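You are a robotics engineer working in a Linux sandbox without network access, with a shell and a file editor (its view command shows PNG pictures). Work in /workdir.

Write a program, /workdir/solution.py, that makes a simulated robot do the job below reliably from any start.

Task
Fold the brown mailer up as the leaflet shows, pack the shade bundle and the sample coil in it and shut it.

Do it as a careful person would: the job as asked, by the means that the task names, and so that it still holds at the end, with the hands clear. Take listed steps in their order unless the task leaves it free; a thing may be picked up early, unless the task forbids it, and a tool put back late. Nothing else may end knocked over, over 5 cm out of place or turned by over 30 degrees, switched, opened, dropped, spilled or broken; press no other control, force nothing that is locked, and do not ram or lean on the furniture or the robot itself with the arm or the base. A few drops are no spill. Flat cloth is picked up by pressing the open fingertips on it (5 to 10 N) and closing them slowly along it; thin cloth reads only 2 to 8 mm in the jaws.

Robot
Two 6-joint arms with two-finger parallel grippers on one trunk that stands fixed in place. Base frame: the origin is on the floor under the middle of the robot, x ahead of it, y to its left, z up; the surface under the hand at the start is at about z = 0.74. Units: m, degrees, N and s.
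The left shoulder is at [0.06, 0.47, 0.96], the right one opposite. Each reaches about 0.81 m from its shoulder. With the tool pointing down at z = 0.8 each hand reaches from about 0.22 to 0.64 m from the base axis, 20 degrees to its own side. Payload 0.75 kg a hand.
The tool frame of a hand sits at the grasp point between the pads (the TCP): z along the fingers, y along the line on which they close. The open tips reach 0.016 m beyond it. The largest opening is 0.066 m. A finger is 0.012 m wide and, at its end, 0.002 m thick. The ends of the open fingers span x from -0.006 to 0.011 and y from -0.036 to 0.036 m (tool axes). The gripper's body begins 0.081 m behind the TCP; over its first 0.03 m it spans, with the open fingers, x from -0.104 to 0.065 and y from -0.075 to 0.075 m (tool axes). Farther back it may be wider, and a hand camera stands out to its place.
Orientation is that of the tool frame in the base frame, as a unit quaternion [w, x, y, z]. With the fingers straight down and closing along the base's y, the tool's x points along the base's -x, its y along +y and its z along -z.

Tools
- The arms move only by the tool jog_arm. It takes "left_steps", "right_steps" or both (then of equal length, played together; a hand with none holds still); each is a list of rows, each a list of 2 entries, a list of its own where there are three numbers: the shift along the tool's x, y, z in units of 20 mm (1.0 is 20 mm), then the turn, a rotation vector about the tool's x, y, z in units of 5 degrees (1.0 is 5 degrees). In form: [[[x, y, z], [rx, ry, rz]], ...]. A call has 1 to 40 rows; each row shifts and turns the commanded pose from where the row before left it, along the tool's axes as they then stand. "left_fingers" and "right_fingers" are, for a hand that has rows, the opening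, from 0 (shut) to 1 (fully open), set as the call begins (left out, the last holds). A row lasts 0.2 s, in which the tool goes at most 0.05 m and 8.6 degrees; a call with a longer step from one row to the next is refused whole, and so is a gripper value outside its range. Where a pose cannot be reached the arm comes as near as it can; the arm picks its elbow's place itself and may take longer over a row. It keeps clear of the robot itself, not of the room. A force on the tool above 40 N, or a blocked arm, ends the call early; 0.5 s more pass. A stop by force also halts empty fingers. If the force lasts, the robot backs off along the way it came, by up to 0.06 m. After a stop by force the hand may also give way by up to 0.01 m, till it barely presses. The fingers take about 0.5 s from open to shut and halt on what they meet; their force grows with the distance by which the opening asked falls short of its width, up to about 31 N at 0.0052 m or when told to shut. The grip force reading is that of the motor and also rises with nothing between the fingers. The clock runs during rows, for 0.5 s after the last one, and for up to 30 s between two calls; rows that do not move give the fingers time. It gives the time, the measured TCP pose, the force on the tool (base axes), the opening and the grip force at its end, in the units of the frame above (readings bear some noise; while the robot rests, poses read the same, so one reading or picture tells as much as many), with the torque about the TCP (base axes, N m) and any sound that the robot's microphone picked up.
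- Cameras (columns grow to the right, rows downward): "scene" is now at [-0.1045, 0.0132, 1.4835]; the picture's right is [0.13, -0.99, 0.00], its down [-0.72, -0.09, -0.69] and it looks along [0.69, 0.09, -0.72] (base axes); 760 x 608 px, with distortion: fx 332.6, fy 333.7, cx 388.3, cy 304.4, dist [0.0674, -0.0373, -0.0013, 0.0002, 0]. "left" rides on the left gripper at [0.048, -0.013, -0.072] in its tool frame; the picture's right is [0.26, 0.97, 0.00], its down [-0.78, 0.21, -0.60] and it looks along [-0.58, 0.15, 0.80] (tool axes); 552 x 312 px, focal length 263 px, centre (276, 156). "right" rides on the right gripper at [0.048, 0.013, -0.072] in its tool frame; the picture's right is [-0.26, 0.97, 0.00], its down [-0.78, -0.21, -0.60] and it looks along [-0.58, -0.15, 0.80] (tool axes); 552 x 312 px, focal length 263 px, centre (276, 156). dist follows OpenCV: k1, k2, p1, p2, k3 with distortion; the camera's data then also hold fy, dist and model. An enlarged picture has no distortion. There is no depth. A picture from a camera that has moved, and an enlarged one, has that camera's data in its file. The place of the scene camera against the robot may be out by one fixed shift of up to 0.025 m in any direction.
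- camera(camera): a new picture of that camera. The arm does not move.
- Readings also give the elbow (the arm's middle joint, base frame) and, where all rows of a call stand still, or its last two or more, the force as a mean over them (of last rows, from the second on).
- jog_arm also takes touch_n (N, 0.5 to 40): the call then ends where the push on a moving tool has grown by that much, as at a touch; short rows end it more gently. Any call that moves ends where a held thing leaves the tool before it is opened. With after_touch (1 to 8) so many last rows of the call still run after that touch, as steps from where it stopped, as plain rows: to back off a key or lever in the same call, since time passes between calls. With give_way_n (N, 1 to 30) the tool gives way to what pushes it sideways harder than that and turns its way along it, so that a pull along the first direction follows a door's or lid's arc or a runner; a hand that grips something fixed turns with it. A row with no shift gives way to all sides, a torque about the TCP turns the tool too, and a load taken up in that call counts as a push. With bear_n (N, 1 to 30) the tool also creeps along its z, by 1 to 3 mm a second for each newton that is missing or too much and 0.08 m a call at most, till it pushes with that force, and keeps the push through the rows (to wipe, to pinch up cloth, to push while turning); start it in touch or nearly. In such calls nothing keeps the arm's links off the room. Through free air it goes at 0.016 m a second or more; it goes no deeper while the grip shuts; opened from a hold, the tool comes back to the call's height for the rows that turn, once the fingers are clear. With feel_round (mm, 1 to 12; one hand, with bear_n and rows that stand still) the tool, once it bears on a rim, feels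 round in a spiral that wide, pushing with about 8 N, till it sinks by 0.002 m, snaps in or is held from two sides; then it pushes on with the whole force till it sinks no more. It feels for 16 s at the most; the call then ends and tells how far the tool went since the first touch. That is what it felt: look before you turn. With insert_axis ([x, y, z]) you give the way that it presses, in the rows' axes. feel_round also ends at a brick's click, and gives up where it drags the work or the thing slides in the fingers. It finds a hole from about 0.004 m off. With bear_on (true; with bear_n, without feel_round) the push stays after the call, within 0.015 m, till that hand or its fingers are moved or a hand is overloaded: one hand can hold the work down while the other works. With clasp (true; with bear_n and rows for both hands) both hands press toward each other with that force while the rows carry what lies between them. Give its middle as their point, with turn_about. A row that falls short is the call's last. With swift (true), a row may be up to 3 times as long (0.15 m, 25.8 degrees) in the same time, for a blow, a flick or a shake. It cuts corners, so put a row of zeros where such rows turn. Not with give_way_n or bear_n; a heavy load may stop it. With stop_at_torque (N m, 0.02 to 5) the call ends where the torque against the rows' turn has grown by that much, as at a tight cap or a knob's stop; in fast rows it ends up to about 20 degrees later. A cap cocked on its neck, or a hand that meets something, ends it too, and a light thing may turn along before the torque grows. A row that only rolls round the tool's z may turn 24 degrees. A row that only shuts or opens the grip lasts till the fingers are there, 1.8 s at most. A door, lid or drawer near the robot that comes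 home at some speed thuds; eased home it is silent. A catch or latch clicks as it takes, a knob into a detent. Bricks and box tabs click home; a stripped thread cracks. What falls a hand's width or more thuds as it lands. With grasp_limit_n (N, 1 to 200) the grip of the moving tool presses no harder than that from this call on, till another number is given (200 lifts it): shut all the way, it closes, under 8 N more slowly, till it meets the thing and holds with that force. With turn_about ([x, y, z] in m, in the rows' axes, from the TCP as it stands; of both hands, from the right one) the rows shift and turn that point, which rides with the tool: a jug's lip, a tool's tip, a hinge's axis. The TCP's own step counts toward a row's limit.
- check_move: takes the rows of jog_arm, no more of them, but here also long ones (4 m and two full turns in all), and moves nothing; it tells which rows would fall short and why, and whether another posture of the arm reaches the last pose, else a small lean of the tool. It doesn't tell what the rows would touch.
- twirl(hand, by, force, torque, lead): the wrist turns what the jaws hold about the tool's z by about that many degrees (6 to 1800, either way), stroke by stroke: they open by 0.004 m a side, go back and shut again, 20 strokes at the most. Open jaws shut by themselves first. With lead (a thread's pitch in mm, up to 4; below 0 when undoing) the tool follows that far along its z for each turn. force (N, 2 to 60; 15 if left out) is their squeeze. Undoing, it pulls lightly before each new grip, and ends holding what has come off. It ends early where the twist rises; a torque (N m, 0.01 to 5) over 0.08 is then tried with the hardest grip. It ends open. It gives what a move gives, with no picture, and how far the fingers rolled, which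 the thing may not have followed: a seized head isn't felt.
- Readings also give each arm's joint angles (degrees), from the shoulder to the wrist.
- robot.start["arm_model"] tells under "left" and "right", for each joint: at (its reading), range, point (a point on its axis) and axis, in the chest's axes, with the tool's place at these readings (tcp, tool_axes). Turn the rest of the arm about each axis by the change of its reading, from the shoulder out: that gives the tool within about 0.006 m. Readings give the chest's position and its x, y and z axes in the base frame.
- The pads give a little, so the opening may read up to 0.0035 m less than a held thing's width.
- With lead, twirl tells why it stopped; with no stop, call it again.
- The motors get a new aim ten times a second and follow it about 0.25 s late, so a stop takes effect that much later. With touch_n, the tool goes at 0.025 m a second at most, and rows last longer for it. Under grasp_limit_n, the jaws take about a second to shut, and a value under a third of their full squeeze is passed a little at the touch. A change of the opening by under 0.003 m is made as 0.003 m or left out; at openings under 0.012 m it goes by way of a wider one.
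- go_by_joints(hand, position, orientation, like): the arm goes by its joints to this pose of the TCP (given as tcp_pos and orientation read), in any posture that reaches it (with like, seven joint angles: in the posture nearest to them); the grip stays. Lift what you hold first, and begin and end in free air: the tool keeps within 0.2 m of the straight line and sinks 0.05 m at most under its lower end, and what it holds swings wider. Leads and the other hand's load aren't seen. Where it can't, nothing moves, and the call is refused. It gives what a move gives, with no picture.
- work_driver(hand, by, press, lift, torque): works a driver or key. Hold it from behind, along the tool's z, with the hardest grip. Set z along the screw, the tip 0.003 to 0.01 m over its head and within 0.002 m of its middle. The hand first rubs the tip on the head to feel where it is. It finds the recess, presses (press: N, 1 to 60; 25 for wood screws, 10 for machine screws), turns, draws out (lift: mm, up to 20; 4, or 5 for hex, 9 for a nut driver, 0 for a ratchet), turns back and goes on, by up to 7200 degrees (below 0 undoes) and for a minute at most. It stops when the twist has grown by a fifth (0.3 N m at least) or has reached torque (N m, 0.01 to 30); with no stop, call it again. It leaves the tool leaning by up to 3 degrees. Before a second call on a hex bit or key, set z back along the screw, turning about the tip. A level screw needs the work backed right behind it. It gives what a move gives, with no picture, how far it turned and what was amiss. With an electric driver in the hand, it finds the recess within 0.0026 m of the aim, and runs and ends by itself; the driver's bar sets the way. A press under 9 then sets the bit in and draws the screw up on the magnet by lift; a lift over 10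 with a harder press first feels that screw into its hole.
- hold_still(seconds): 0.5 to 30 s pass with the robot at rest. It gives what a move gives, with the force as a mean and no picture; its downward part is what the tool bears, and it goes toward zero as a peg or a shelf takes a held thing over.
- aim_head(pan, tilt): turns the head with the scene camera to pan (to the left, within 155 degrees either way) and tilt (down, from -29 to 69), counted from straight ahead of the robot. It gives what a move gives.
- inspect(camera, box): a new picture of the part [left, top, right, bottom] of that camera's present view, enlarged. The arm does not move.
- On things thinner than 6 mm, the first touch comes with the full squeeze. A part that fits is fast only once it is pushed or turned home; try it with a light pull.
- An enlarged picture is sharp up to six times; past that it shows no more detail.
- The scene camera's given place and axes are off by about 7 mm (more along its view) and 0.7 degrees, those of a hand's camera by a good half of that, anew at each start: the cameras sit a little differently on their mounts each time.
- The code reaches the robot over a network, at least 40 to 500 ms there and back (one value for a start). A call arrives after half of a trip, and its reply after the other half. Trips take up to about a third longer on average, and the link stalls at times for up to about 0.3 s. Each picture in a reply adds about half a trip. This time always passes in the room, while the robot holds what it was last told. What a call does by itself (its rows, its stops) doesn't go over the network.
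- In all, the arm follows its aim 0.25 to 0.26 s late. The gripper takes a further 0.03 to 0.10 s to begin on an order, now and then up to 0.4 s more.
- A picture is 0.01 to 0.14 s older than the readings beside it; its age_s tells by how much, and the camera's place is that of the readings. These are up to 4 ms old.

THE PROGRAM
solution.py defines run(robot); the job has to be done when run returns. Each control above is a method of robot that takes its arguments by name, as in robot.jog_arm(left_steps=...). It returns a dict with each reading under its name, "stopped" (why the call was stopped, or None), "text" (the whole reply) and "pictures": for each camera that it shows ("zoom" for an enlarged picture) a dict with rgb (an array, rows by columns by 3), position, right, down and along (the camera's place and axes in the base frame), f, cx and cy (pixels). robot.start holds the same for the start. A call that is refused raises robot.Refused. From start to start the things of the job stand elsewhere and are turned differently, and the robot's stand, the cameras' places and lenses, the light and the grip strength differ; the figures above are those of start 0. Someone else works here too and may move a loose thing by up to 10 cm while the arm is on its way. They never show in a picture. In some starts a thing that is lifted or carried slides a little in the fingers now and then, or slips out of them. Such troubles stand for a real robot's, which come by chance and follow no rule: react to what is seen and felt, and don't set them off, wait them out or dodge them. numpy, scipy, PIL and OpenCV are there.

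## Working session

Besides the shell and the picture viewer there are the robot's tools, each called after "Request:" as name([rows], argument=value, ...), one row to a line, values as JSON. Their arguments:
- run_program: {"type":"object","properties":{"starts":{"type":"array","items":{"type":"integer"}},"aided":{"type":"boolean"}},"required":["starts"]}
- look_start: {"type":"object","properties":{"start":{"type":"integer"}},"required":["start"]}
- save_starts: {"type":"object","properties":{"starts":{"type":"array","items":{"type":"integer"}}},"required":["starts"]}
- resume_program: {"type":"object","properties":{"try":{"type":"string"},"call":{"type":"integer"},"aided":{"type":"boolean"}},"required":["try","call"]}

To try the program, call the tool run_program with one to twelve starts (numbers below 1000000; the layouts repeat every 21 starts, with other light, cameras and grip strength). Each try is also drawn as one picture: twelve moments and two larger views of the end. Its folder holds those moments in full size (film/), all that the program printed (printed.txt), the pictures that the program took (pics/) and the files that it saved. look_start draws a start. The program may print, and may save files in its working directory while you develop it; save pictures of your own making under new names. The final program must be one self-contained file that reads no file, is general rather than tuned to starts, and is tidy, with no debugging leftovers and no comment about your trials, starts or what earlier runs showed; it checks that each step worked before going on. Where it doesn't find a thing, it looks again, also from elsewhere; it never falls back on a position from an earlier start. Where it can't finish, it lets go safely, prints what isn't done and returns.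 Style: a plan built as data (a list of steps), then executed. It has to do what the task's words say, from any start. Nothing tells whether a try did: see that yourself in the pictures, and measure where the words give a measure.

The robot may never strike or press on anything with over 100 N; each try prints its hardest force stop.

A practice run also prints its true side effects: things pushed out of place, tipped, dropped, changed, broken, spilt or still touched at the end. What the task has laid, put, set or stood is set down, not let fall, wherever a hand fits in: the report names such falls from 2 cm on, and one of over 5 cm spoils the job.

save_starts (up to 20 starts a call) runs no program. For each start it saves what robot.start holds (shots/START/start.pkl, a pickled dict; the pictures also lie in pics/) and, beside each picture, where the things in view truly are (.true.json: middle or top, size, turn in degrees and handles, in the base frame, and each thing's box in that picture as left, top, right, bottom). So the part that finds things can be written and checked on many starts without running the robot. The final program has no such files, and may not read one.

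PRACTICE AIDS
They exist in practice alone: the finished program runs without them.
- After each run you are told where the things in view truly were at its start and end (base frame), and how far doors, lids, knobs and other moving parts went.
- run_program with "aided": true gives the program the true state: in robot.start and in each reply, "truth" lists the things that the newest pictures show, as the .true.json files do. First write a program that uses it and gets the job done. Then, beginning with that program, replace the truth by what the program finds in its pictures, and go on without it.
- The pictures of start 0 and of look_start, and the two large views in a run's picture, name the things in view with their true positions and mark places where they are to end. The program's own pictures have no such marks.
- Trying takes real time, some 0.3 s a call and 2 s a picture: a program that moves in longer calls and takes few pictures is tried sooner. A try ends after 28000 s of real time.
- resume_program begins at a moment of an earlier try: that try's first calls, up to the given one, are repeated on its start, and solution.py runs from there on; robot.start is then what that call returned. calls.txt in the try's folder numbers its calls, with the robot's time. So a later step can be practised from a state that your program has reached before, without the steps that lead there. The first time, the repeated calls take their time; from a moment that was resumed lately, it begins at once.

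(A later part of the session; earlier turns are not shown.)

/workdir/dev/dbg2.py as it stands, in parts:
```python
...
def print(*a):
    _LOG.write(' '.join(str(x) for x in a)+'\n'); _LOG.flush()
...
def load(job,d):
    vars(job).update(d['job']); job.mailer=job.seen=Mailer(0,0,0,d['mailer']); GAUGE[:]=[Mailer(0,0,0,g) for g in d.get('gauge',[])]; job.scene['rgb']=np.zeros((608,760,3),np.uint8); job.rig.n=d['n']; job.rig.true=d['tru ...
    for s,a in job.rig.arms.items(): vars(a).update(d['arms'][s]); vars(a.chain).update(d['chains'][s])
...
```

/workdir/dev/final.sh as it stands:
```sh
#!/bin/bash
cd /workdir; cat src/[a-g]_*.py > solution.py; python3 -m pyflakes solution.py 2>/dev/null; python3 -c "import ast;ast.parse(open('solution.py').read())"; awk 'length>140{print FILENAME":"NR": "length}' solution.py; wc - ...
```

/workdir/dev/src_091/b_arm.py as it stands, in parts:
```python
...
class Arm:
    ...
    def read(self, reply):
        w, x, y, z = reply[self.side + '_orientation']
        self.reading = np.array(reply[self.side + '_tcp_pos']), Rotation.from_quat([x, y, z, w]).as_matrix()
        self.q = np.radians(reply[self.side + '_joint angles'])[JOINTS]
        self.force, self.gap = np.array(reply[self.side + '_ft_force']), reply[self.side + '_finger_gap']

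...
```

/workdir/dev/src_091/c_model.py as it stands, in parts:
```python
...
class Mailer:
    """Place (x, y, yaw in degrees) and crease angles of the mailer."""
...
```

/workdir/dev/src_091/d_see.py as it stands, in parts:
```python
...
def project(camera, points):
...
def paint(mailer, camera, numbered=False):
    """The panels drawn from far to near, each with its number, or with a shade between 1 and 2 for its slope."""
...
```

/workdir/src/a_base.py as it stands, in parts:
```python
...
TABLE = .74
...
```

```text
Could not move the coil out of the way: the coil is not between the fingers
The mailer is folded, packed and shut.

start 108: the program ran to its end; ended at 1114 s after 417 calls; force stops 0; side effects: none; picture: runs/092_start108/film.png
truly, at the start (base frame, m): brown mailer middle [0.486, -0.029, 0.741], turned 126.0 degrees; shade bundle middle [0.402, -0.304, 0.748], turned 145.0 degrees; brown mailer inside top [0.483, -0.031, 0.743], turned 126.0 degrees; sample coil middle [0.43, 0.284, 0.749], turned 172.0 degrees; brown mailer lid middle [0.356, -0.122, 0.741], turned to -0.0 degrees (shut 90.0, open 0.0); brown mailer tuck flap middle [0.294, -0.167, 0.741], turned to -0.0 degrees (shut 90.0, open 0.0); brown mailer right lid wing middle [0.295, -0.039, 0.741], turned to 0.0 degrees (shut 90.0, open 0.0); brown mailer back wall middle [0.42, -0.076, 0.741], turned to -0.0 degrees (shut 90.0, open 0.0); brown mailer left lid wing middle [0.416, -0.207, 0.741], turned to 0.0 degrees (shut 90.0, open 0.0); brown mailer right inner wall middle [0.376, 0.124, 0.741], turned to -0.0 degrees (shut 90.0, open 0.0); brown mailer right wall top middle [0.395, 0.098, 0.741], turned to -0.0 degrees (shut 90.0, open 0.0);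 brown mailer right back ear middle [0.356, 0.016, 0.741], turned to 0.0 degrees (shut 90.0, open 0.0); brown mailer right outer wall middle [0.414, 0.071, 0.741], turned to -0.0 degrees (shut 90.0, open 0.0); brown mailer left back ear middle [0.487, -0.167, 0.741], turned to 0.0 degrees (shut 90.0, open 0.0); brown mailer right front ear middle [0.485, 0.109, 0.741], turned to -0.0 degrees (shut 90.0, open 0.0); brown mailer left outer wall middle [0.558, -0.129, 0.741], turned to -0.0 degrees (shut 90.0, open 0.0)
truly, at the end (base frame, m): brown mailer middle [0.36, 0.003, 0.741], turned -90.0 degrees; sample coil middle [0.362, 0.005, 0.769], turned -101.0 degrees; brown mailer right wall top middle [0.36, -0.087, 0.8], turned to 94.4 degrees (shut 90.0, open 0.0); brown mailer left wall top middle [0.36, 0.094, 0.801], turned to 87.7 degrees (shut 90.0, open 0.0); brown mailer right outer wall middle [0.36, -0.09, 0.771], turned to 89.6 degrees (shut 90.0, open 0.0); brown mailer right front ear middle [0.33, -0.087, 0.77], turned to 89.4 degrees (shut 90.0, open 0.0); brown mailer right inner wall middle [0.36, -0.083, 0.771], turned to 84.8 degrees (shut 90.0, open 0.0); brown mailer left outer wall middle [0.36, 0.097, 0.771], turned to 89.5 degrees (shut 90.0, open 0.0); brown mailer left front ear middle [0.331, 0.093, 0.77], turned to 89.4 degrees (shut 90.0, open 0.0); brown mailer right lid wing middle [0.361, -0.075, 0.777], turned to 99.6 degrees (shut 90.0, open 0.0); brown mailer left inner wall middle [0.36, 0.09, 0.772], turned to 91.6 degrees (shut 90.0, open 0.0); brown mailer left lid wing middle [0.361, 0.082, 0.777], turned to 99.6 degrees (shut 90.0, open 0.0); brown mailer lid middle [0.36, 0.003, 0.798], turned to 91.4 degrees (shut 90.0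, open 0.0); brown mailer front wall middle [0.308, 0.003, 0.771], turned to 89.1 degrees (shut 90.0, open 0.0); brown mailer tuck flap middle [0.311, 0.003, 0.77], turned to 88.2 degrees (shut 90.0, open 0.0); brown mailer back wall middle [0.411, 0.003, 0.771], turned to 91.3 degrees (shut 90.0, open 0.0)
truly, parts that move: brown mailer lid turns from 90 (shut) to 0 (open) degrees: -0 at the start, -72.2 to 91.4 on the way, 91.4 at the end; brown mailer tuck flap turns from 90 (shut) to 0 (open) degrees: -0 at the start, -0 to 117.7 on the way, 88.2 at the end; brown mailer right lid wing turns from 90 (shut) to 0 (open) degrees: 0 at the start, -16.5 to 172 on the way, 99.6 at the end; brown mailer back wall turns from 90 (shut) to 0 (open) degrees: -0 at the start, -0.6 to 158.2 on the way, 91.3 at the end; brown mailer left lid wing turns from 90 (shut) to 0 (open) degrees: 0 at the start, -1.8 to 172 on the way, 99.6 at the end; brown mailer right inner wall turns from 90 (shut) to 0 (open) degrees: -0 at the start, -0 to 109.3 on the way, 84.8 at the end; brown mailer right wall top turns from 90 (shut) to 0 (open) degrees: -0 at the start, -0 to 98.3 on the way, 94.4 at the end; brown mailer right back ear turns from 90 (shut) to 0 (open) degrees: 0 at the start, -69.2 to 163.9 on the way, 89.5 at the end
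Could not move the coil out of the way: the coil is not between the fingers
The mailer is folded, packed and shut.

start 109: the program ran to its end; ended at 1012 s after 392 calls; force stops 0; side effects: none; picture: runs/092_start109/film.png
truly, at the start (base frame, m): brown mailer middle [0.382, -0.009, 0.741], turned -58.0 degrees; shade bundle middle [0.287, -0.243, 0.748], turned 109.0 degrees; brown mailer inside top [0.385, -0.007, 0.743], turned -58.0 degrees; sample coil middle [0.445, 0.433, 0.749], turned -172.0 degrees; brown mailer right front ear middle [0.373, -0.146, 0.741], turned to -0.0 degrees (shut 90.0, open 0.0); brown mailer left back ear middle [0.391, 0.129, 0.741], turned to 0.0 degrees (shut 90.0, open 0.0); brown mailer right outer wall middle [0.447, -0.113, 0.741], turned to -0.0 degrees (shut 90.0, open 0.0); brown mailer right wall top middle [0.464, -0.141, 0.741], turned to -0.0 degrees (shut 90.0, open 0.0); brown mailer left inner wall middle [0.283, 0.151, 0.741], turned to -0.0 degrees (shut 90.0, open 0.0); brown mailer left wall top middle [0.3, 0.124, 0.741], turned to -0.0 degrees (shut 90.0, open 0.0); brown mailer left lid wing middle [0.464, 0.164, 0.741], turned to 0.0 degrees (shut 90.0, open 0.0); brown mailer right inner wall middle [0.481, -0.169, 0.741], turned to -0.0 degrees (shut 90.0, open 0.0); brown mailer left outer wall middle [0.317, 0.096, 0.741], turned to -0.0 degrees (shut 90.0, open 0.0); brown mailer front wall middle [0.313, -0.051, 0.741], turned to 0.0 degrees (shut 90.0, open 0.0); brown mailer right back ear middle [0.509, -0.063, 0.741], turned to 0.0 degrees (shut 90.0, open 0.0); brown mailer back wall middle [0.451, 0.034, 0.741], turned to -0.0 degrees (shut 90.0, open 0.0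)
truly, at the end (base frame, m): brown mailer middle [0.354, -0.003, 0.741], turned -90.0 degrees; sample coil middle [0.355, 0.0, 0.769], turned -81.0 degrees; brown mailer right wall top middle [0.354, -0.094, 0.8], turned to 93.8 degrees (shut 90.0, open 0.0); brown mailer left wall top middle [0.354, 0.087, 0.801], turned to 88.6 degrees (shut 90.0, open 0.0); brown mailer right outer wall middle [0.354, -0.097, 0.771], turned to 89.6 degrees (shut 90.0, open 0.0); brown mailer left outer wall middle [0.354, 0.09, 0.771], turned to 89.5 degrees (shut 90.0, open 0.0); brown mailer right front ear middle [0.325, -0.094, 0.77], turned to 89.6 degrees (shut 90.0, open 0.0); brown mailer left front ear middle [0.324, 0.087, 0.77], turned to 89.4 degrees (shut 90.0, open 0.0); brown mailer right inner wall middle [0.354, -0.09, 0.771], turned to 85.5 degrees (shut 90.0, open 0.0); brown mailer left inner wall middle [0.354, 0.083, 0.772], turned to 90.7 degrees (shut 90.0, open 0.0); brown mailer right lid wing middle [0.355, -0.082, 0.777], turned to 99.2 degrees (shut 90.0, open 0.0); brown mailer left lid wing middle [0.355, 0.075, 0.777], turned to 100.2 degrees (shut 90.0, open 0.0); brown mailer lid middle [0.354, -0.003, 0.798], turned to 91.4 degrees (shut 90.0, open 0.0); brown mailer front wall middle [0.302, -0.003, 0.771], turned to 89.1 degrees (shut 90.0, open 0.0); brown mailer tuck flap middle [0.305, -0.003, 0.77], turned to 88.2 degrees (shut 90.0, open 0.0); brown mailer back wall middle [0.405, -0.003, 0.771], turned to 91.3 degrees (shut 90.0, open 0.0)
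truly, parts that move: brown mailer right front ear turns from 90 (shut) to 0 (open) degrees: -0 at the start, -17.9 to 162.1 on the way, 89.6 at the end; brown mailer left back ear turns from 90 (shut) to 0 (open) degrees: 0 at the start, -71.5 to 162.8 on the way, 89.5 at the end; brown mailer right outer wall turns from 90 (shut) to 0 (open) degrees: -0 at the start, -0 to 90.5 on the way, 89.6 at the end; brown mailer right wall top turns from 90 (shut) to 0 (open) degrees: -0 at the start, -0 to 98.8 on the way, 93.8 at the end; brown mailer left inner wall turns from 90 (shut) to 0 (open) degrees: -0 at the start, -0 to 111.2 on the way, 90.7 at the end; brown mailer left wall top turns from 90 (shut) to 0 (open) degrees: -0 at the start, -0.1 to 99.3 on the way, 88.6 at the end; brown mailer left lid wing turns from 90 (shut) to 0 (open) degrees: 0 at the start, -0.3 to 172 on the way, 100.2 at the end; brown mailer right inner wall turns from 90 (shut) to 0 (open) degrees: -0 at the start, -0 to 110.7 on the way, 85.5 at the end
The mailer is folded, packed and shut.
```

View /workdir/runs/092_start102/film.png

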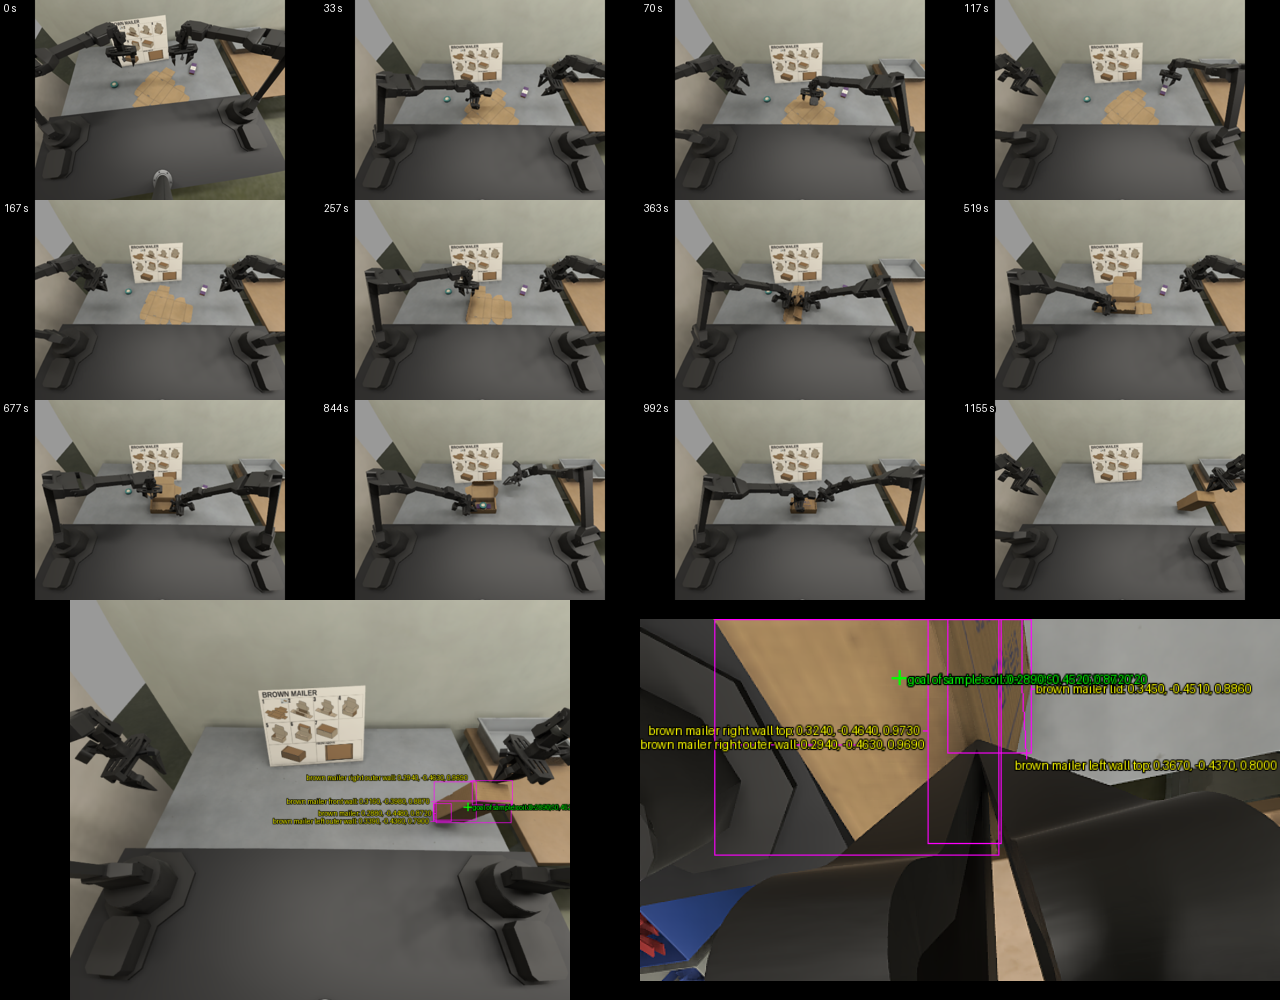

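```bash
cd /workdir; ls runs/092_start102 runs/092_start105 runs/092_start105/pics; tail -45 runs/092_start102/calls.txt | cut -c1-220; ls runs/092_start102/pics | tail -20
```

```text
runs/092_start102:
calls.txt
film
film.png
pics
printed.txt
solution.py

runs/092_start105:
calls.txt
film
film.png
pics
printed.txt
solution.py

runs/092_start105/pics:
000_left.json
000_left.png
000_right.json
000_right.png
000_scene.json
000_scene.png
006_scene.json
006_scene.png
007_zoom.json
007_zoom.png
009_scene.json
009_scene.png
010_zoom.json
010_zoom.png
012_scene.json
012_scene.png
013_zoom.json
013_zoom.png
018_scene.json
018_scene.png
019_zoom.json
019_zoom.png
021_scene.json
021_scene.png
022_zoom.json
022_zoom.png
024_scene.json
024_scene.png
025_zoom.json
025_zoom.png
030_scene.json
030_scene.png
031_zoom.json
031_zoom.png
033_scene.json
033_scene.png
034_zoom.json
034_zoom.png
036_scene.json
036_scene.png
037_zoom.json
037_zoom.png
042_scene.json
042_scene.png
043_zoom.json
043_zoom.png
045_scene.json
045_scene.png
046_zoom.json
046_zoom.png
048_scene.json
048_scene.png
049_zoom.json
049_zoom.png
384 968.7 s jog_arm
385 969.8 s jog_arm
386 970.9 s jog_arm
387 972.0 s jog_arm
388 973.1 s jog_arm
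389 974.1 s jog_arm
390 975.2 s jog_arm
391 977.4 s jog_arm
392 978.5 s jog_arm
393 981.5 s jog_arm
394 992.2 s hold_still
395 995.1 s jog_arm
396 1001.3 s jog_arm
397 1001.4 s inspect
398 1014.5 s jog_arm
399 1014.6 s inspect
400 1021.3 s inspect
401 1033.1 s go_by_joints
402 1033.9 s go_by_joints
403 1035.9 s jog_arm
404 1036.0 s inspect
405 1048.4 s jog_arm
406 1048.5 s inspect
407 1057.6 s inspect
408 1069.5 s go_by_joints
409 1070.3 s go_by_joints
410 1072.2 s jog_arm
411 1072.4 s inspect
412 1084.8 s jog_arm
413 1084.9 s inspect
414 1093.7 s inspect
415 1103.4 s go_by_joints
416 1104.2 s go_by_joints
417 1106.2 s jog_arm
418 1106.3 s inspect
419 1116.7 s jog_arm
420 1116.8 s inspect
421 1125.0 s inspect
422 1133.5 s go_by_joints
423 1134.3 s go_by_joints
424 1136.2 s jog_arm
425 1136.3 s inspect
426 1145.9 s jog_arm
427 1146.0 s inspect
428 1154.8 s inspect
463_zoom.json
463_zoom.png
467_zoom.json
467_zoom.png
469_zoom.json
469_zoom.png
470_zoom.json
470_zoom.png
475_zoom.json
475_zoom.png
477_zoom.json
477_zoom.png
478_zoom.json
478_zoom.png
482_zoom.json
482_zoom.png
484_zoom.json
484_zoom.png
485_zoom.json
485_zoom.png
```

```bash
cd /workdir; ls runs/092_start102/film; sed -n 365,384p runs/092_start102/calls.txt; ls runs/092_start102/pics | grep png | tail -24 | tr '\n' ' '; cat dev/mont.py; python3 dev/mont.py /tmp/m.png 3 520 runs/092_start105/pics/007_zoom.png runs/092_start105/pics/010_zoom.png runs/092_start105/pics/013_zoom.png
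```

```text
00_0s.png
01_33s.png
02_70s.png
03_117s.png
04_167s.png
05_257s.png
06_363s.png
07_519s.png
08_677s.png
09_844s.png
10_992s.png
11_1155s.png
365 918.6 s jog_arm
366 921.7 s jog_arm
367 923.5 s jog_arm
368 926.6 s hold_still
369 928.9 s jog_arm
370 930.9 s jog_arm
371 937.0 s jog_arm
372 937.2 s inspect
373 940.0 s jog_arm
374 942.1 s jog_arm
375 944.7 s jog_arm
376 944.9 s inspect
377 949.3 s jog_arm
378 953.0 s jog_arm
379 959.1 s jog_arm
380 962.6 s jog_arm
381 964.0 s jog_arm
382 965.6 s jog_arm
383 967.8 s jog_arm
384 968.7 s jog_arm
370_zoom.png 380_zoom.png 388_zoom.png 397_zoom.png 401_zoom.png 408_zoom.png 417_zoom.png 425_zoom.png 430_zoom.png 452_zoom.png 454_zoom.png 455_zoom.png 459_zoom.png 462_zoom.png 463_zoom.png 467_zoom.png 469_zoom.png 470_zoom.png 475_zoom.png 477_zoom.png 478_zoom.png 482_zoom.png 484_zoom.png 485_zoom.png import sys,cv2,numpy as np
out,cols,w=sys.argv[1],int(sys.argv[2]),int(sys.argv[3]); ims=[]
for f in sys.argv[4:]:
    im=cv2.imread(f); im=cv2.resize(im,(w,int(im.shape[0]*w/im.shape[1])),interpolation=cv2.INTER_AREA)
    cv2.putText(im,f.split('/')[-1][:-4],(4,14),0,.45,(0,0,255),1); ims.append(im)
h=max(i.shape[0] for i in ims); ims=[np.pad(i,((0,h-i.shape[0]),(0,0),(0,0))) for i in ims]
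while len(ims)%cols: ims.append(ims[0]*0)
cv2.imwrite(out,np.vstack([np.hstack(ims[i:i+cols]) for i in range(0,len(ims),cols)]))
```

View /tmp/m.png

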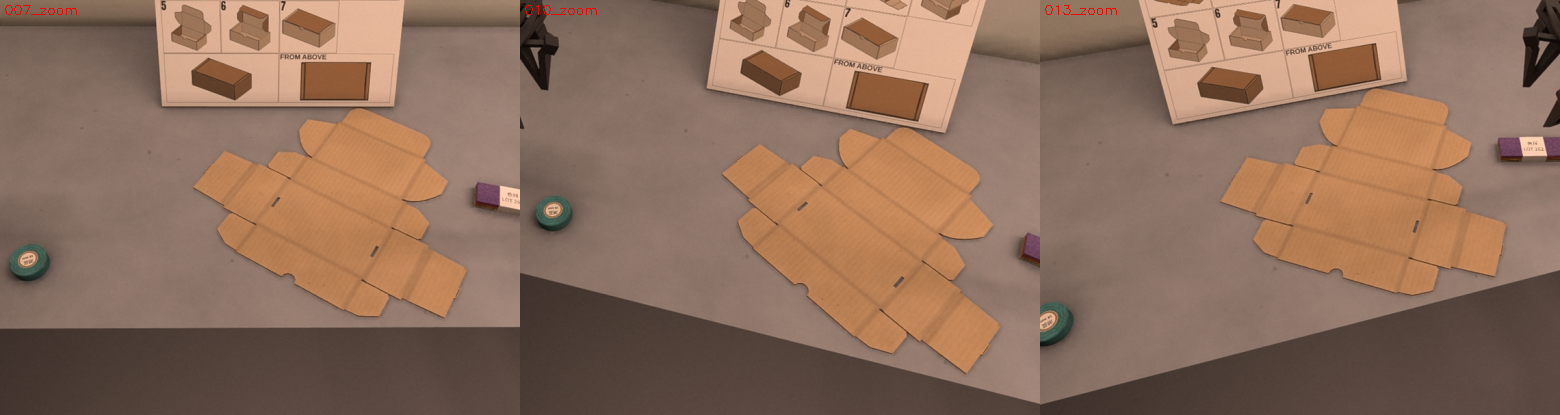

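Request:
save_starts(starts=[200,201,202,203,204,205,206,207,208,209,210,211,212,213,214,215,216,217,218,219])

```text
shots/200: start.pkl, pics/000_scene.true.json, pics/000_right.true.json, pics/000_left.true.json
shots/201: start.pkl, pics/000_scene.true.json, pics/000_right.true.json, pics/000_left.true.json
shots/202: start.pkl, pics/000_scene.true.json, pics/000_right.true.json, pics/000_left.true.json
shots/203: start.pkl, pics/000_scene.true.json, pics/000_right.true.json, pics/000_left.true.json
shots/204: start.pkl, pics/000_scene.true.json, pics/000_right.true.json, pics/000_left.true.json
shots/205: start.pkl, pics/000_scene.true.json, pics/000_right.true.json, pics/000_left.true.json
shots/206: start.pkl, pics/000_scene.true.json, pics/000_right.true.json, pics/000_left.true.json
shots/207: start.pkl, pics/000_scene.true.json, pics/000_right.true.json, pics/000_left.true.json
shots/208: start.pkl, pics/000_scene.true.json, pics/000_right.true.json, pics/000_left.true.json
shots/209: start.pkl, pics/000_scene.true.json, pics/000_right.true.json, pics/000_left.true.json
shots/210: start.pkl, pics/000_scene.true.json, pics/000_right.true.json, pics/000_left.true.json
shots/211: start.pkl, pics/000_scene.true.json, pics/000_right.true.json, pics/000_left.true.json
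shots/212: start.pkl, pics/000_scene.true.json, pics/000_right.true.json, pics/000_left.true.json
shots/213: start.pkl, pics/000_scene.true.json, pics/000_right.true.json, pics/000_left.true.json
shots/214: start.pkl, pics/000_scene.true.json, pics/000_right.true.json, pics/000_left.true.json
shots/215: start.pkl, pics/000_scene.true.json, pics/000_right.true.json, pics/000_left.true.json
shots/216: start.pkl, pics/000_scene.true.json, pics/000_right.true.json, pics/000_left.true.json
shots/217: start.pkl, pics/000_scene.true.json, pics/000_right.true.json, pics/000_left.true.json
shots/218: start.pkl, pics/000_scene.true.json, pics/000_right.true.json, pics/000_left.true.json
shots/219: start.pkl, pics/000_scene.true.json, pics/000_right.true.json, pics/000_left.true.json
```

Request:
save_starts(starts=[220,221,222,223,224,225,226,227,228,229,230,231,232,233,234,235,236,237,238,239])

```text
shots/220: start.pkl, pics/000_scene.true.json, pics/000_right.true.json, pics/000_left.true.json
shots/221: start.pkl, pics/000_scene.true.json, pics/000_right.true.json, pics/000_left.true.json
shots/222: start.pkl, pics/000_scene.true.json, pics/000_right.true.json, pics/000_left.true.json
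shots/223: start.pkl, pics/000_scene.true.json, pics/000_right.true.json, pics/000_left.true.json
shots/224: start.pkl, pics/000_scene.true.json, pics/000_right.true.json, pics/000_left.true.json
shots/225: start.pkl, pics/000_scene.true.json, pics/000_right.true.json, pics/000_left.true.json
shots/226: start.pkl, pics/000_scene.true.json, pics/000_right.true.json, pics/000_left.true.json
shots/227: start.pkl, pics/000_scene.true.json, pics/000_right.true.json, pics/000_left.true.json
shots/228: start.pkl, pics/000_scene.true.json, pics/000_right.true.json, pics/000_left.true.json
shots/229: start.pkl, pics/000_scene.true.json, pics/000_right.true.json, pics/000_left.true.json
shots/230: start.pkl, pics/000_scene.true.json, pics/000_right.true.json, pics/000_left.true.json
shots/231: start.pkl, pics/000_scene.true.json, pics/000_right.true.json, pics/000_left.true.json
shots/232: start.pkl, pics/000_scene.true.json, pics/000_right.true.json, pics/000_left.true.json
shots/233: start.pkl, pics/000_scene.true.json, pics/000_right.true.json, pics/000_left.true.json
shots/234: start.pkl, pics/000_scene.true.json, pics/000_right.true.json, pics/000_left.true.json
shots/235: start.pkl, pics/000_scene.true.json, pics/000_right.true.json, pics/000_left.true.json
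shots/236: start.pkl, pics/000_scene.true.json, pics/000_right.true.json, pics/000_left.true.json
shots/237: start.pkl, pics/000_scene.true.json, pics/000_right.true.json, pics/000_left.true.json
shots/238: start.pkl, pics/000_scene.true.json, pics/000_right.true.json, pics/000_left.true.json
shots/239: start.pkl, pics/000_scene.true.json, pics/000_right.true.json, pics/000_left.true.json
```

Request:
save_starts(starts=[240,241,242,243,244,245,246,247,248,249,250,251,252,253,254,255,256,257,258,259])

```text
shots/240: start.pkl, pics/000_scene.true.json, pics/000_right.true.json, pics/000_left.true.json
shots/241: start.pkl, pics/000_scene.true.json, pics/000_right.true.json, pics/000_left.true.json
shots/242: start.pkl, pics/000_scene.true.json, pics/000_right.true.json, pics/000_left.true.json
shots/243: start.pkl, pics/000_scene.true.json, pics/000_right.true.json, pics/000_left.true.json
shots/244: start.pkl, pics/000_scene.true.json, pics/000_right.true.json, pics/000_left.true.json
shots/245: start.pkl, pics/000_scene.true.json, pics/000_right.true.json, pics/000_left.true.json
shots/246: start.pkl, pics/000_scene.true.json, pics/000_right.true.json, pics/000_left.true.json
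shots/247: start.pkl, pics/000_scene.true.json, pics/000_right.true.json, pics/000_left.true.json
shots/248: start.pkl, pics/000_scene.true.json, pics/000_right.true.json, pics/000_left.true.json
shots/249: start.pkl, pics/000_scene.true.json, pics/000_right.true.json, pics/000_left.true.json
shots/250: start.pkl, pics/000_scene.true.json, pics/000_right.true.json, pics/000_left.true.json
shots/251: start.pkl, pics/000_scene.true.json, pics/000_right.true.json, pics/000_left.true.json
shots/252: start.pkl, pics/000_scene.true.json, pics/000_right.true.json, pics/000_left.true.json
shots/253: start.pkl, pics/000_scene.true.json, pics/000_right.true.json, pics/000_left.true.json
shots/254: start.pkl, pics/000_scene.true.json, pics/000_right.true.json, pics/000_left.true.json
shots/255: start.pkl, pics/000_scene.true.json, pics/000_right.true.json, pics/000_left.true.json
shots/256: start.pkl, pics/000_scene.true.json, pics/000_right.true.json, pics/000_left.true.json
shots/257: start.pkl, pics/000_scene.true.json, pics/000_right.true.json, pics/000_left.true.json
shots/258: start.pkl, pics/000_scene.true.json, pics/000_right.true.json, pics/000_left.true.json
shots/259: start.pkl, pics/000_scene.true.json, pics/000_right.true.json, pics/000_left.true.json
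```

Request:
save_starts(starts=[260,261,262,263,264,265,266,267,268,269,270,271,272,273,274,275,276,277,278,279])

```text
shots/260: start.pkl, pics/000_scene.true.json, pics/000_right.true.json, pics/000_left.true.json
shots/261: start.pkl, pics/000_scene.true.json, pics/000_right.true.json, pics/000_left.true.json
shots/262: start.pkl, pics/000_scene.true.json, pics/000_right.true.json, pics/000_left.true.json
shots/263: start.pkl, pics/000_scene.true.json, pics/000_right.true.json, pics/000_left.true.json
shots/264: start.pkl, pics/000_scene.true.json, pics/000_right.true.json, pics/000_left.true.json
shots/265: start.pkl, pics/000_scene.true.json, pics/000_right.true.json, pics/000_left.true.json
shots/266: start.pkl, pics/000_scene.true.json, pics/000_right.true.json, pics/000_left.true.json
shots/267: start.pkl, pics/000_scene.true.json, pics/000_right.true.json, pics/000_left.true.json
shots/268: start.pkl, pics/000_scene.true.json, pics/000_right.true.json, pics/000_left.true.json
shots/269: start.pkl, pics/000_scene.true.json, pics/000_right.true.json, pics/000_left.true.json
shots/270: start.pkl, pics/000_scene.true.json, pics/000_right.true.json, pics/000_left.true.json
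shots/271: start.pkl, pics/000_scene.true.json, pics/000_right.true.json, pics/000_left.true.json
shots/272: start.pkl, pics/000_scene.true.json, pics/000_right.true.json, pics/000_left.true.json
shots/273: start.pkl, pics/000_scene.true.json, pics/000_right.true.json, pics/000_left.true.json
shots/274: start.pkl, pics/000_scene.true.json, pics/000_right.true.json, pics/000_left.true.json
shots/275: start.pkl, pics/000_scene.true.json, pics/000_right.true.json, pics/000_left.true.json
shots/276: start.pkl, pics/000_scene.true.json, pics/000_right.true.json, pics/000_left.true.json
shots/277: start.pkl, pics/000_scene.true.json, pics/000_right.true.json, pics/000_left.true.json
shots/278: start.pkl, pics/000_scene.true.json, pics/000_right.true.json, pics/000_left.true.json
shots/279: start.pkl, pics/000_scene.true.json, pics/000_right.true.json, pics/000_left.true.json
```

Request:
save_starts(starts=[280,281,282,283,284,285,286,287,288,289,290,291,292,293,294,295,296,297,298,299])

```text
shots/280: start.pkl, pics/000_scene.true.json, pics/000_right.true.json, pics/000_left.true.json
shots/281: start.pkl, pics/000_scene.true.json, pics/000_right.true.json, pics/000_left.true.json
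shots/282: start.pkl, pics/000_scene.true.json, pics/000_right.true.json, pics/000_left.true.json
shots/283: start.pkl, pics/000_scene.true.json, pics/000_right.true.json, pics/000_left.true.json
shots/284: start.pkl, pics/000_scene.true.json, pics/000_right.true.json, pics/000_left.true.json
shots/285: start.pkl, pics/000_scene.true.json, pics/000_right.true.json, pics/000_left.true.json
shots/286: start.pkl, pics/000_scene.true.json, pics/000_right.true.json, pics/000_left.true.json
shots/287: start.pkl, pics/000_scene.true.json, pics/000_right.true.json, pics/000_left.true.json
shots/288: start.pkl, pics/000_scene.true.json, pics/000_right.true.json, pics/000_left.true.json
shots/289: start.pkl, pics/000_scene.true.json, pics/000_right.true.json, pics/000_left.true.json
shots/290: start.pkl, pics/000_scene.true.json, pics/000_right.true.json, pics/000_left.true.json
shots/291: start.pkl, pics/000_scene.true.json, pics/000_right.true.json, pics/000_left.true.json
shots/292: start.pkl, pics/000_scene.true.json, pics/000_right.true.json, pics/000_left.true.json
shots/293: start.pkl, pics/000_scene.true.json, pics/000_right.true.json, pics/000_left.true.json
shots/294: start.pkl, pics/000_scene.true.json, pics/000_right.true.json, pics/000_left.true.json
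shots/295: start.pkl, pics/000_scene.true.json, pics/000_right.true.json, pics/000_left.true.json
shots/296: start.pkl, pics/000_scene.true.json, pics/000_right.true.json, pics/000_left.true.json
shots/297: start.pkl, pics/000_scene.true.json, pics/000_right.true.json, pics/000_left.true.json
shots/298: start.pkl, pics/000_scene.true.json, pics/000_right.true.json, pics/000_left.true.json
shots/299: start.pkl, pics/000_scene.true.json, pics/000_right.true.json, pics/000_left.true.json
```

```bash
cd /workdir; cat > dev/col.py <<'EOF'
import pickle,glob,numpy as np,cv2,json,sys
exec(''.join(open(f).read() for f in sorted(glob.glob('/workdir/src/[a-d]_*.py'))))
rows=[]
for n in range(200,300):
    s=pickle.load(open(f'shots/{n}/start.pkl','rb')); T={t['name']:t for t in json.load(open(f'shots/{n}/pics/000_scene.true.json'))} if 0 else None
    tj=json.load(open(f'shots/{n}/pics/000_scene.true.json'))
    if n==200: print(type(tj), str(tj)[:600]); print(s['pictures']['scene'].keys(), s['pictures']['left'].keys())
    break
EOF
python3 dev/col.py; python3 dev/mont.py /tmp/m.png 10 190 $(for n in $(seq 200 299); do echo shots/$n/pics/000_scene.png; done)
```

```text
<class 'dict'> {'time_s': 0.0, 'things': [{'name': 'brown mailer', 'centre': [0.485, 0.015, 0.741], 'size': [0.186, 0.103, 0.003], 'yaw': 73.0, 'tilt': 0, 'foot_top_z': [0.74, 0.743], 'box': [386, 283, 470, 340]}, {'name': 'shade bundle', 'centre': [0.377, -0.266, 0.748], 'size': [0.11, 0.041, 0.017], 'yaw': 26.0, 'tilt': 0, 'foot_top_z': [0.74, 0.757], 'box': [527, 340, 571, 390]}, {'name': 'brown mailer inside', 'top': [0.481, 0.016, 0.743], 'size': [0.142, 0.076], 'yaw': 73.0}, {'name': 'sample coil', 'centre': [0.35, 0.295, 0.749], 'size': [0.054, 0.054, 0.018], 'yaw': -9.0, 'tilt': 0, 'foot_top_z': [0.7
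dict_keys(['position', 'right', 'down', 'along', 'f', 'cx', 'cy', 'fy', 'dist', 'model', 'age_s', 'rgb']) dict_keys(['position', 'right', 'down', 'along', 'f', 'cx', 'cy', 'age_s', 'rgb'])
```

View /tmp/m.png

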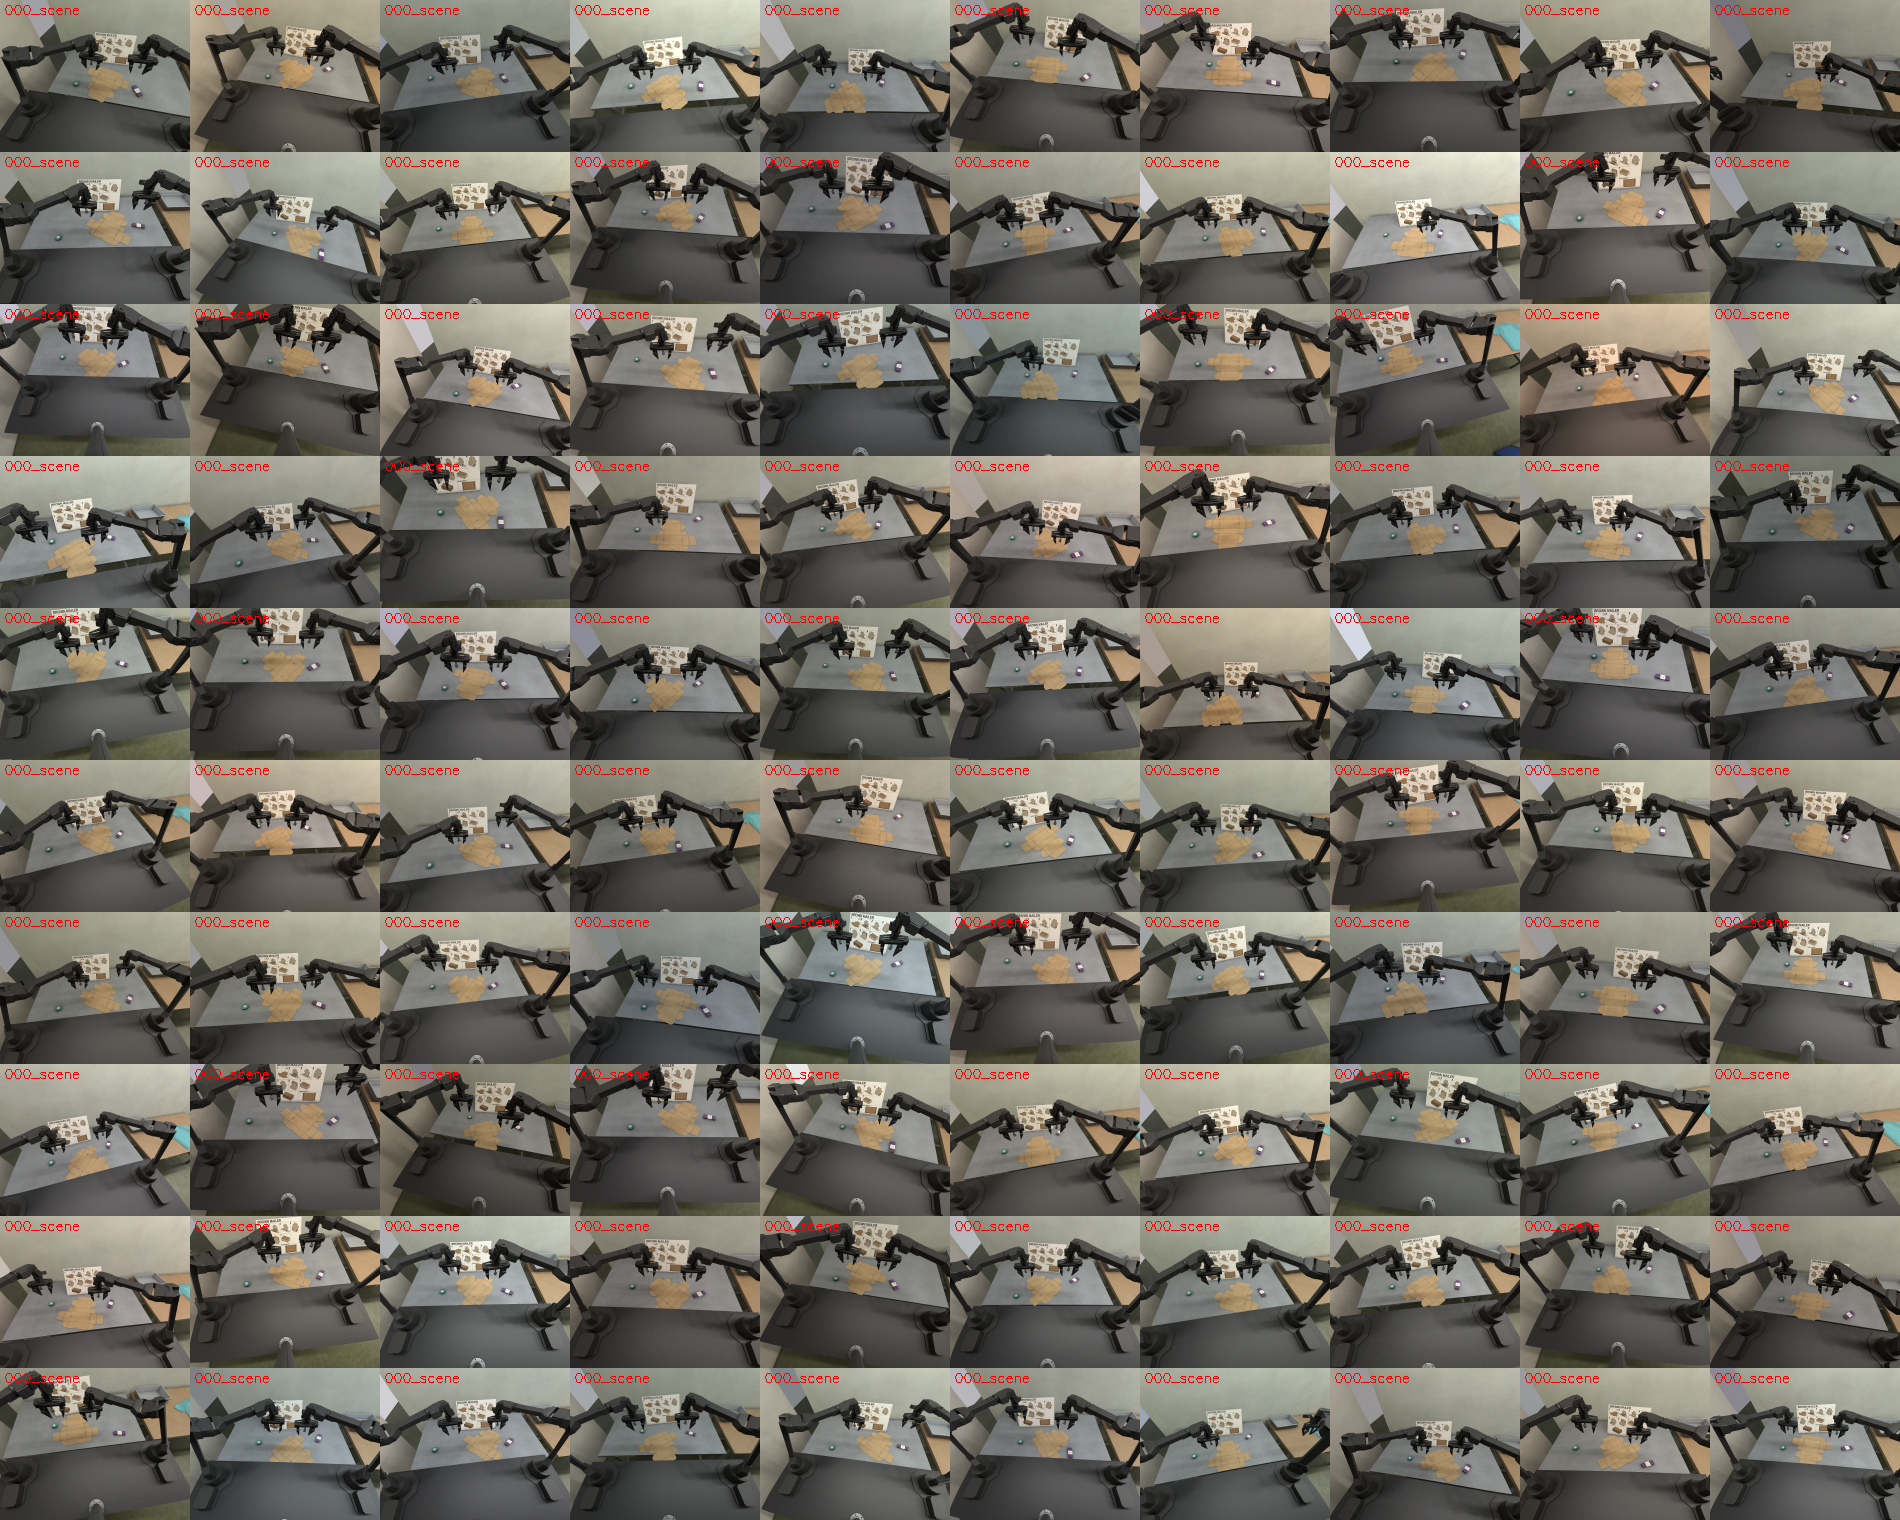

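```bash
cd /workdir; cat > dev/col.py <<'EOF'
import pickle,glob,numpy as np,cv2,json,sys
exec(''.join(open(f).read() for f in sorted(glob.glob('/workdir/src/[a-d]_*.py'))))
np.set_printoptions(precision=2,suppress=True,linewidth=200)
R={c:[] for c in('scene','left','right')}
for n in range(200,300):
    s=pickle.load(open(f'shots/{n}/start.pkl','rb')); T={t['name']:t for t in json.load(open(f'shots/{n}/pics/000_scene.true.json'))['things']}
    b=T['brown mailer']; m=Mailer(*b['centre'][:2],b['yaw'])
    for c in R:
        cam=s['pictures'][c]; rgb=cam['rgb'].astype(np.float32)
        mask=(paint(m,cam)>0).astype(np.uint8); card=cv2.erode(mask,np.ones((15,15)))>0
        tab=np.zeros_like(mask); g=np.array([(x,y,TABLE) for x in np.arange(.27,.58,.005) for y in np.arange(-.4,.4,.005)]); g=g[(g-cam['position'])@cam['along']>.05]; uv=project(cam,g).astype(int); ok=(uv>=0).all(1)&(uv<mask.shape[::-1]).all(1); tab[uv[ok,1],uv[ok,0]]=1
        tab=(tab>0)&(cv2.dilate(mask,np.ones((25,25)))==0)
        def med(k):
            p=rgb[k]
            if len(p)<100: return np.full(3,np.nan)
            p=p[p.max(1)>.7*np.percentile(p.max(1),90)]; return np.median(p,0)
        R[c].append((n,*med(tab),*med(card)))
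for c,r in R.items():
    r=np.array(r); t,k=r[:,1:4],r[:,4:7]; q=[0,2,10,50,90,98,100]
    print(c,np.isfinite(t[:,0]).sum(),np.isfinite(k[:,0]).sum())
    for name,v in(('t max',t.max(1)),('t r/b',t[:,0]/t[:,2]),('t g/b',t[:,1]/t[:,2]),('card r',k[:,0]),('k r/b',k[:,0]/k[:,2]),('k/t r/b',k[:,0]/k[:,2]/t[:,0]*t[:,2]),('k/t r/g',k[:,0]/k[:,1]/t[:,0]*t[:,1]),('k/t r',k[:,0]/t[:,0])):
        o=np.argsort(v)[:np.isfinite(v).sum()]; print('  %-8s'%name,np.nanpercentile(v,q),r[o[:3],0].astype(int),r[o[-3:],0].astype(int))
EOF
python3 dev/col.py
```

```text
scene 100 100
  t max    [101.   114.88 120.9  137.   153.   165.   180.  ] [239 202 260] [251 264 217]
  t r/b    [0.91 0.92 0.96 1.01 1.06 1.11 1.22] [291 264 225] [246 201 228]
  t g/b    [0.96 0.97 0.99 1.02 1.05 1.07 1.1 ] [263 267 291] [246 201 228]
  card r   [132.  142.  149.  172.  188.1 196.1 210. ] [239 209 263] [282 203 217]
  k r/b    [1.46 1.5  1.57 1.65 1.73 1.82 1.99] [264 291 225] [201 246 228]
  k/t r/b  [1.59 1.61 1.61 1.63 1.65 1.67 1.68] [278 264 282] [253 246 204]
  k/t r/g  [1.19 1.19 1.2  1.2  1.21 1.22 1.22] [221 281 282] [253 246 204]
  k/t r    [1.08 1.11 1.16 1.29 1.39 1.43 1.45] [267 246 288] [271 229 252]
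left 98 98
  t max    [ 74.    97.   112.4  127.5  141.   149.18 152.  ] [246 285 213] [247 272 267]
  t r/b    [0.8  0.92 0.96 1.02 1.06 1.11 1.21] [290 264 281] [278 261 208]
  t g/b    [0.95 0.98 0.99 1.02 1.05 1.07 1.09] [290 264 220] [261 278 208]
  card r   [ 95.   142.   152.   170.   188.3  201.06 207.  ] [246 236 237] [229 272 208]
  k r/b    [1.32 1.5  1.56 1.65 1.75 1.81 1.93] [290 264 203] [261 278 208]
  k/t r/b  [1.58 1.6  1.61 1.63 1.65 1.67 1.7 ] [228 211 272] [213 237 246]
  k/t r/g  [1.17 1.18 1.19 1.2  1.21 1.22 1.22] [228 259 272] [283 200 290]
  k/t r    [1.15 1.22 1.28 1.36 1.46 1.51 1.53] [210 291 228] [234 240 213]
right 98 96
  t max    [131.   133.94 140.   151.   169.   188.6  205.  ] [241 261 270] [212 271 276]
  t r/b    [0.92 0.93 0.96 1.01 1.06 1.09 1.16] [230 267 248] [258 202 221]
  t g/b    [0.96 0.97 0.99 1.01 1.04 1.06 1.08] [224 230 248] [258 202 221]
  card r   [140.  146.5 155.  168.  190.  215.3 231. ] [236 261 224] [212 276 271]
  k r/b    [1.48 1.52 1.57 1.66 1.75 1.8  1.91] [230 248 267] [258 202 221]
  k/t r/b  [1.58 1.59 1.62 1.64 1.66 1.67 1.69] [273 294 252] [261 227 236]
  k/t r/g  [1.19 1.19 1.19 1.2  1.21 1.21 1.22] [263 251 216] [267 224 261]
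  k/t r    [1.05 1.06 1.08 1.14 1.19 1.22 1.24] [274 236 238] [218 294 223]
```

```bash
cd /workdir; cat > dev/col2.py <<'EOF'
import glob,numpy as np,cv2,sys
np.set_printoptions(precision=2,suppress=True,linewidth=220)
def grey(rgb,part=5):
    rgb=cv2.GaussianBlur(rgb.astype(np.float32),(0,0),.8)+3; rgb/=np.percentile(rgb.max(2),75); lit=rgb[rgb.max(2)>.7]
    g=np.median(lit[np.argsort(lit[:,0]/lit[:,2])[:len(lit)//part]],0); return g[0]/g[2], np.mean(lit[:,0]/lit[:,2]<1.15*np.percentile(lit[:,0]/lit[:,2],2))
for d in sorted(glob.glob('runs/092_*')):
    print(d[9:])
    for c in('left','right','zoom'):
        fs=sorted(glob.glob(f'{d}/pics/*_{c}.png'))[:12 if c!='zoom' else 99:1 if c!='zoom' else 5]
        ims=[cv2.imread(f)[...,::-1] for f in fs]
        print('  ',c,np.array([grey(i)[0] for i in ims]), np.array(grey(np.vstack(ims[1:7]))) if c!='zoom' and len(ims)>6 else '')
EOF
python3 dev/col2.py
```

```text
start100
   left [1.05 1.05 1.64 1.07 1.05 1.59 1.06 1.05 1.05] [1.06 0.2 ]
   right [0.98 0.99 1.   0.99 1.01 1.09 0.99 0.98 0.98] [0.99 0.36]
   zoom [0.98 0.98 0.98 0.98 0.98 0.98 0.98 0.98 0.98 0.98] 
start101
   left [0.93 0.94 0.94 0.94 0.94 0.94 0.95 0.93] [0.94 0.3 ]
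   right [1.03 1.03 1.03 1.04 1.04 1.04 1.04 1.03 1.03] [1.04 0.54]
   zoom [1.01 1.01 1.01 1.01 1.01 1.01 1.01 1.01 1.01 1.  ] 
start102
   left [0.99 0.99 1.   1.07 0.99 1.09 0.99 0.99 0.99] [0.99 0.31]
   right [1.04 1.04 1.3  1.05 1.05 1.61 1.22 1.04 1.04] [1.05 0.22]
   zoom [1.03 1.03 1.03 1.03 1.03 1.03 1.03 1.03 1.03 1.03 1.03 1.03 1.03] 
start103
   left [1.   1.   0.99 1.   1.   1.   0.99 1.   1.  ] [1.   0.67]
   right [1.02 1.03 1.02 1.02 1.02 1.02 1.04 1.01 1.01] [1.02 0.38]
   zoom [1.05 1.04 1.05 1.05 1.05 1.05 1.05 1.04 1.05 1.05] 
start104
   left [0.99 1.   1.59 1.01 1.   1.55 1.04 1.  ] [1.   0.22]
   right [0.94 0.94 0.95 0.98 0.95 0.96 0.94 0.94] [0.95 0.38]
   zoom [1.02 1.03 1.02 1.02 1.02 1.02 1.02 1.02 1.02] 
start105
   left [0.99] 
   right [1.05] 
   zoom [1.33 1.33 1.33] 
start106
   left [1.02 1.02 1.08 1.05 1.02 1.42 1.02 1.02 1.02] [1.02 0.24]
   right [1.03 1.04 1.05 1.04 1.04 1.16 1.04 1.03 1.03] [1.04 0.29]
   zoom [1.05 1.05 1.05 1.05 1.05 1.05 1.05 1.05 1.05 1.05] 
start107
   left [1.05 1.05 1.07 1.59 1.06 1.62 1.05 1.05 1.05] [1.06 0.21]
   right [0.98 0.99 1.34 1.32 1.   1.59 1.08 0.98] [1.09 0.16]
   zoom [0.98 0.98 0.99 0.98 0.98 0.98 0.98 0.98 0.98] 
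start108
   left [0.98 0.99 0.99 0.99 0.99 1.   0.99 0.98 0.98 0.99] [0.99 0.35]
   right [1.   1.01 1.01 1.01 1.01 1.01 1.01 1.   1.  ] [1.01 0.27]
   zoom [1.04 1.04 1.04 1.04 1.04 1.04 1.04 1.04 1.04 1.04] 
start109
   left [1.01 1.02 1.01 1.01 1.02 1.02 1.05 1.01] [1.01 0.25]
   right [0.94 0.95 0.94 0.95 0.95 0.96 0.95 0.94 0.94] [0.95 0.33]
   zoom [1.03 1.04 1.03 1.03 1.03 1.03 1.03 1.03 1.03] 
```

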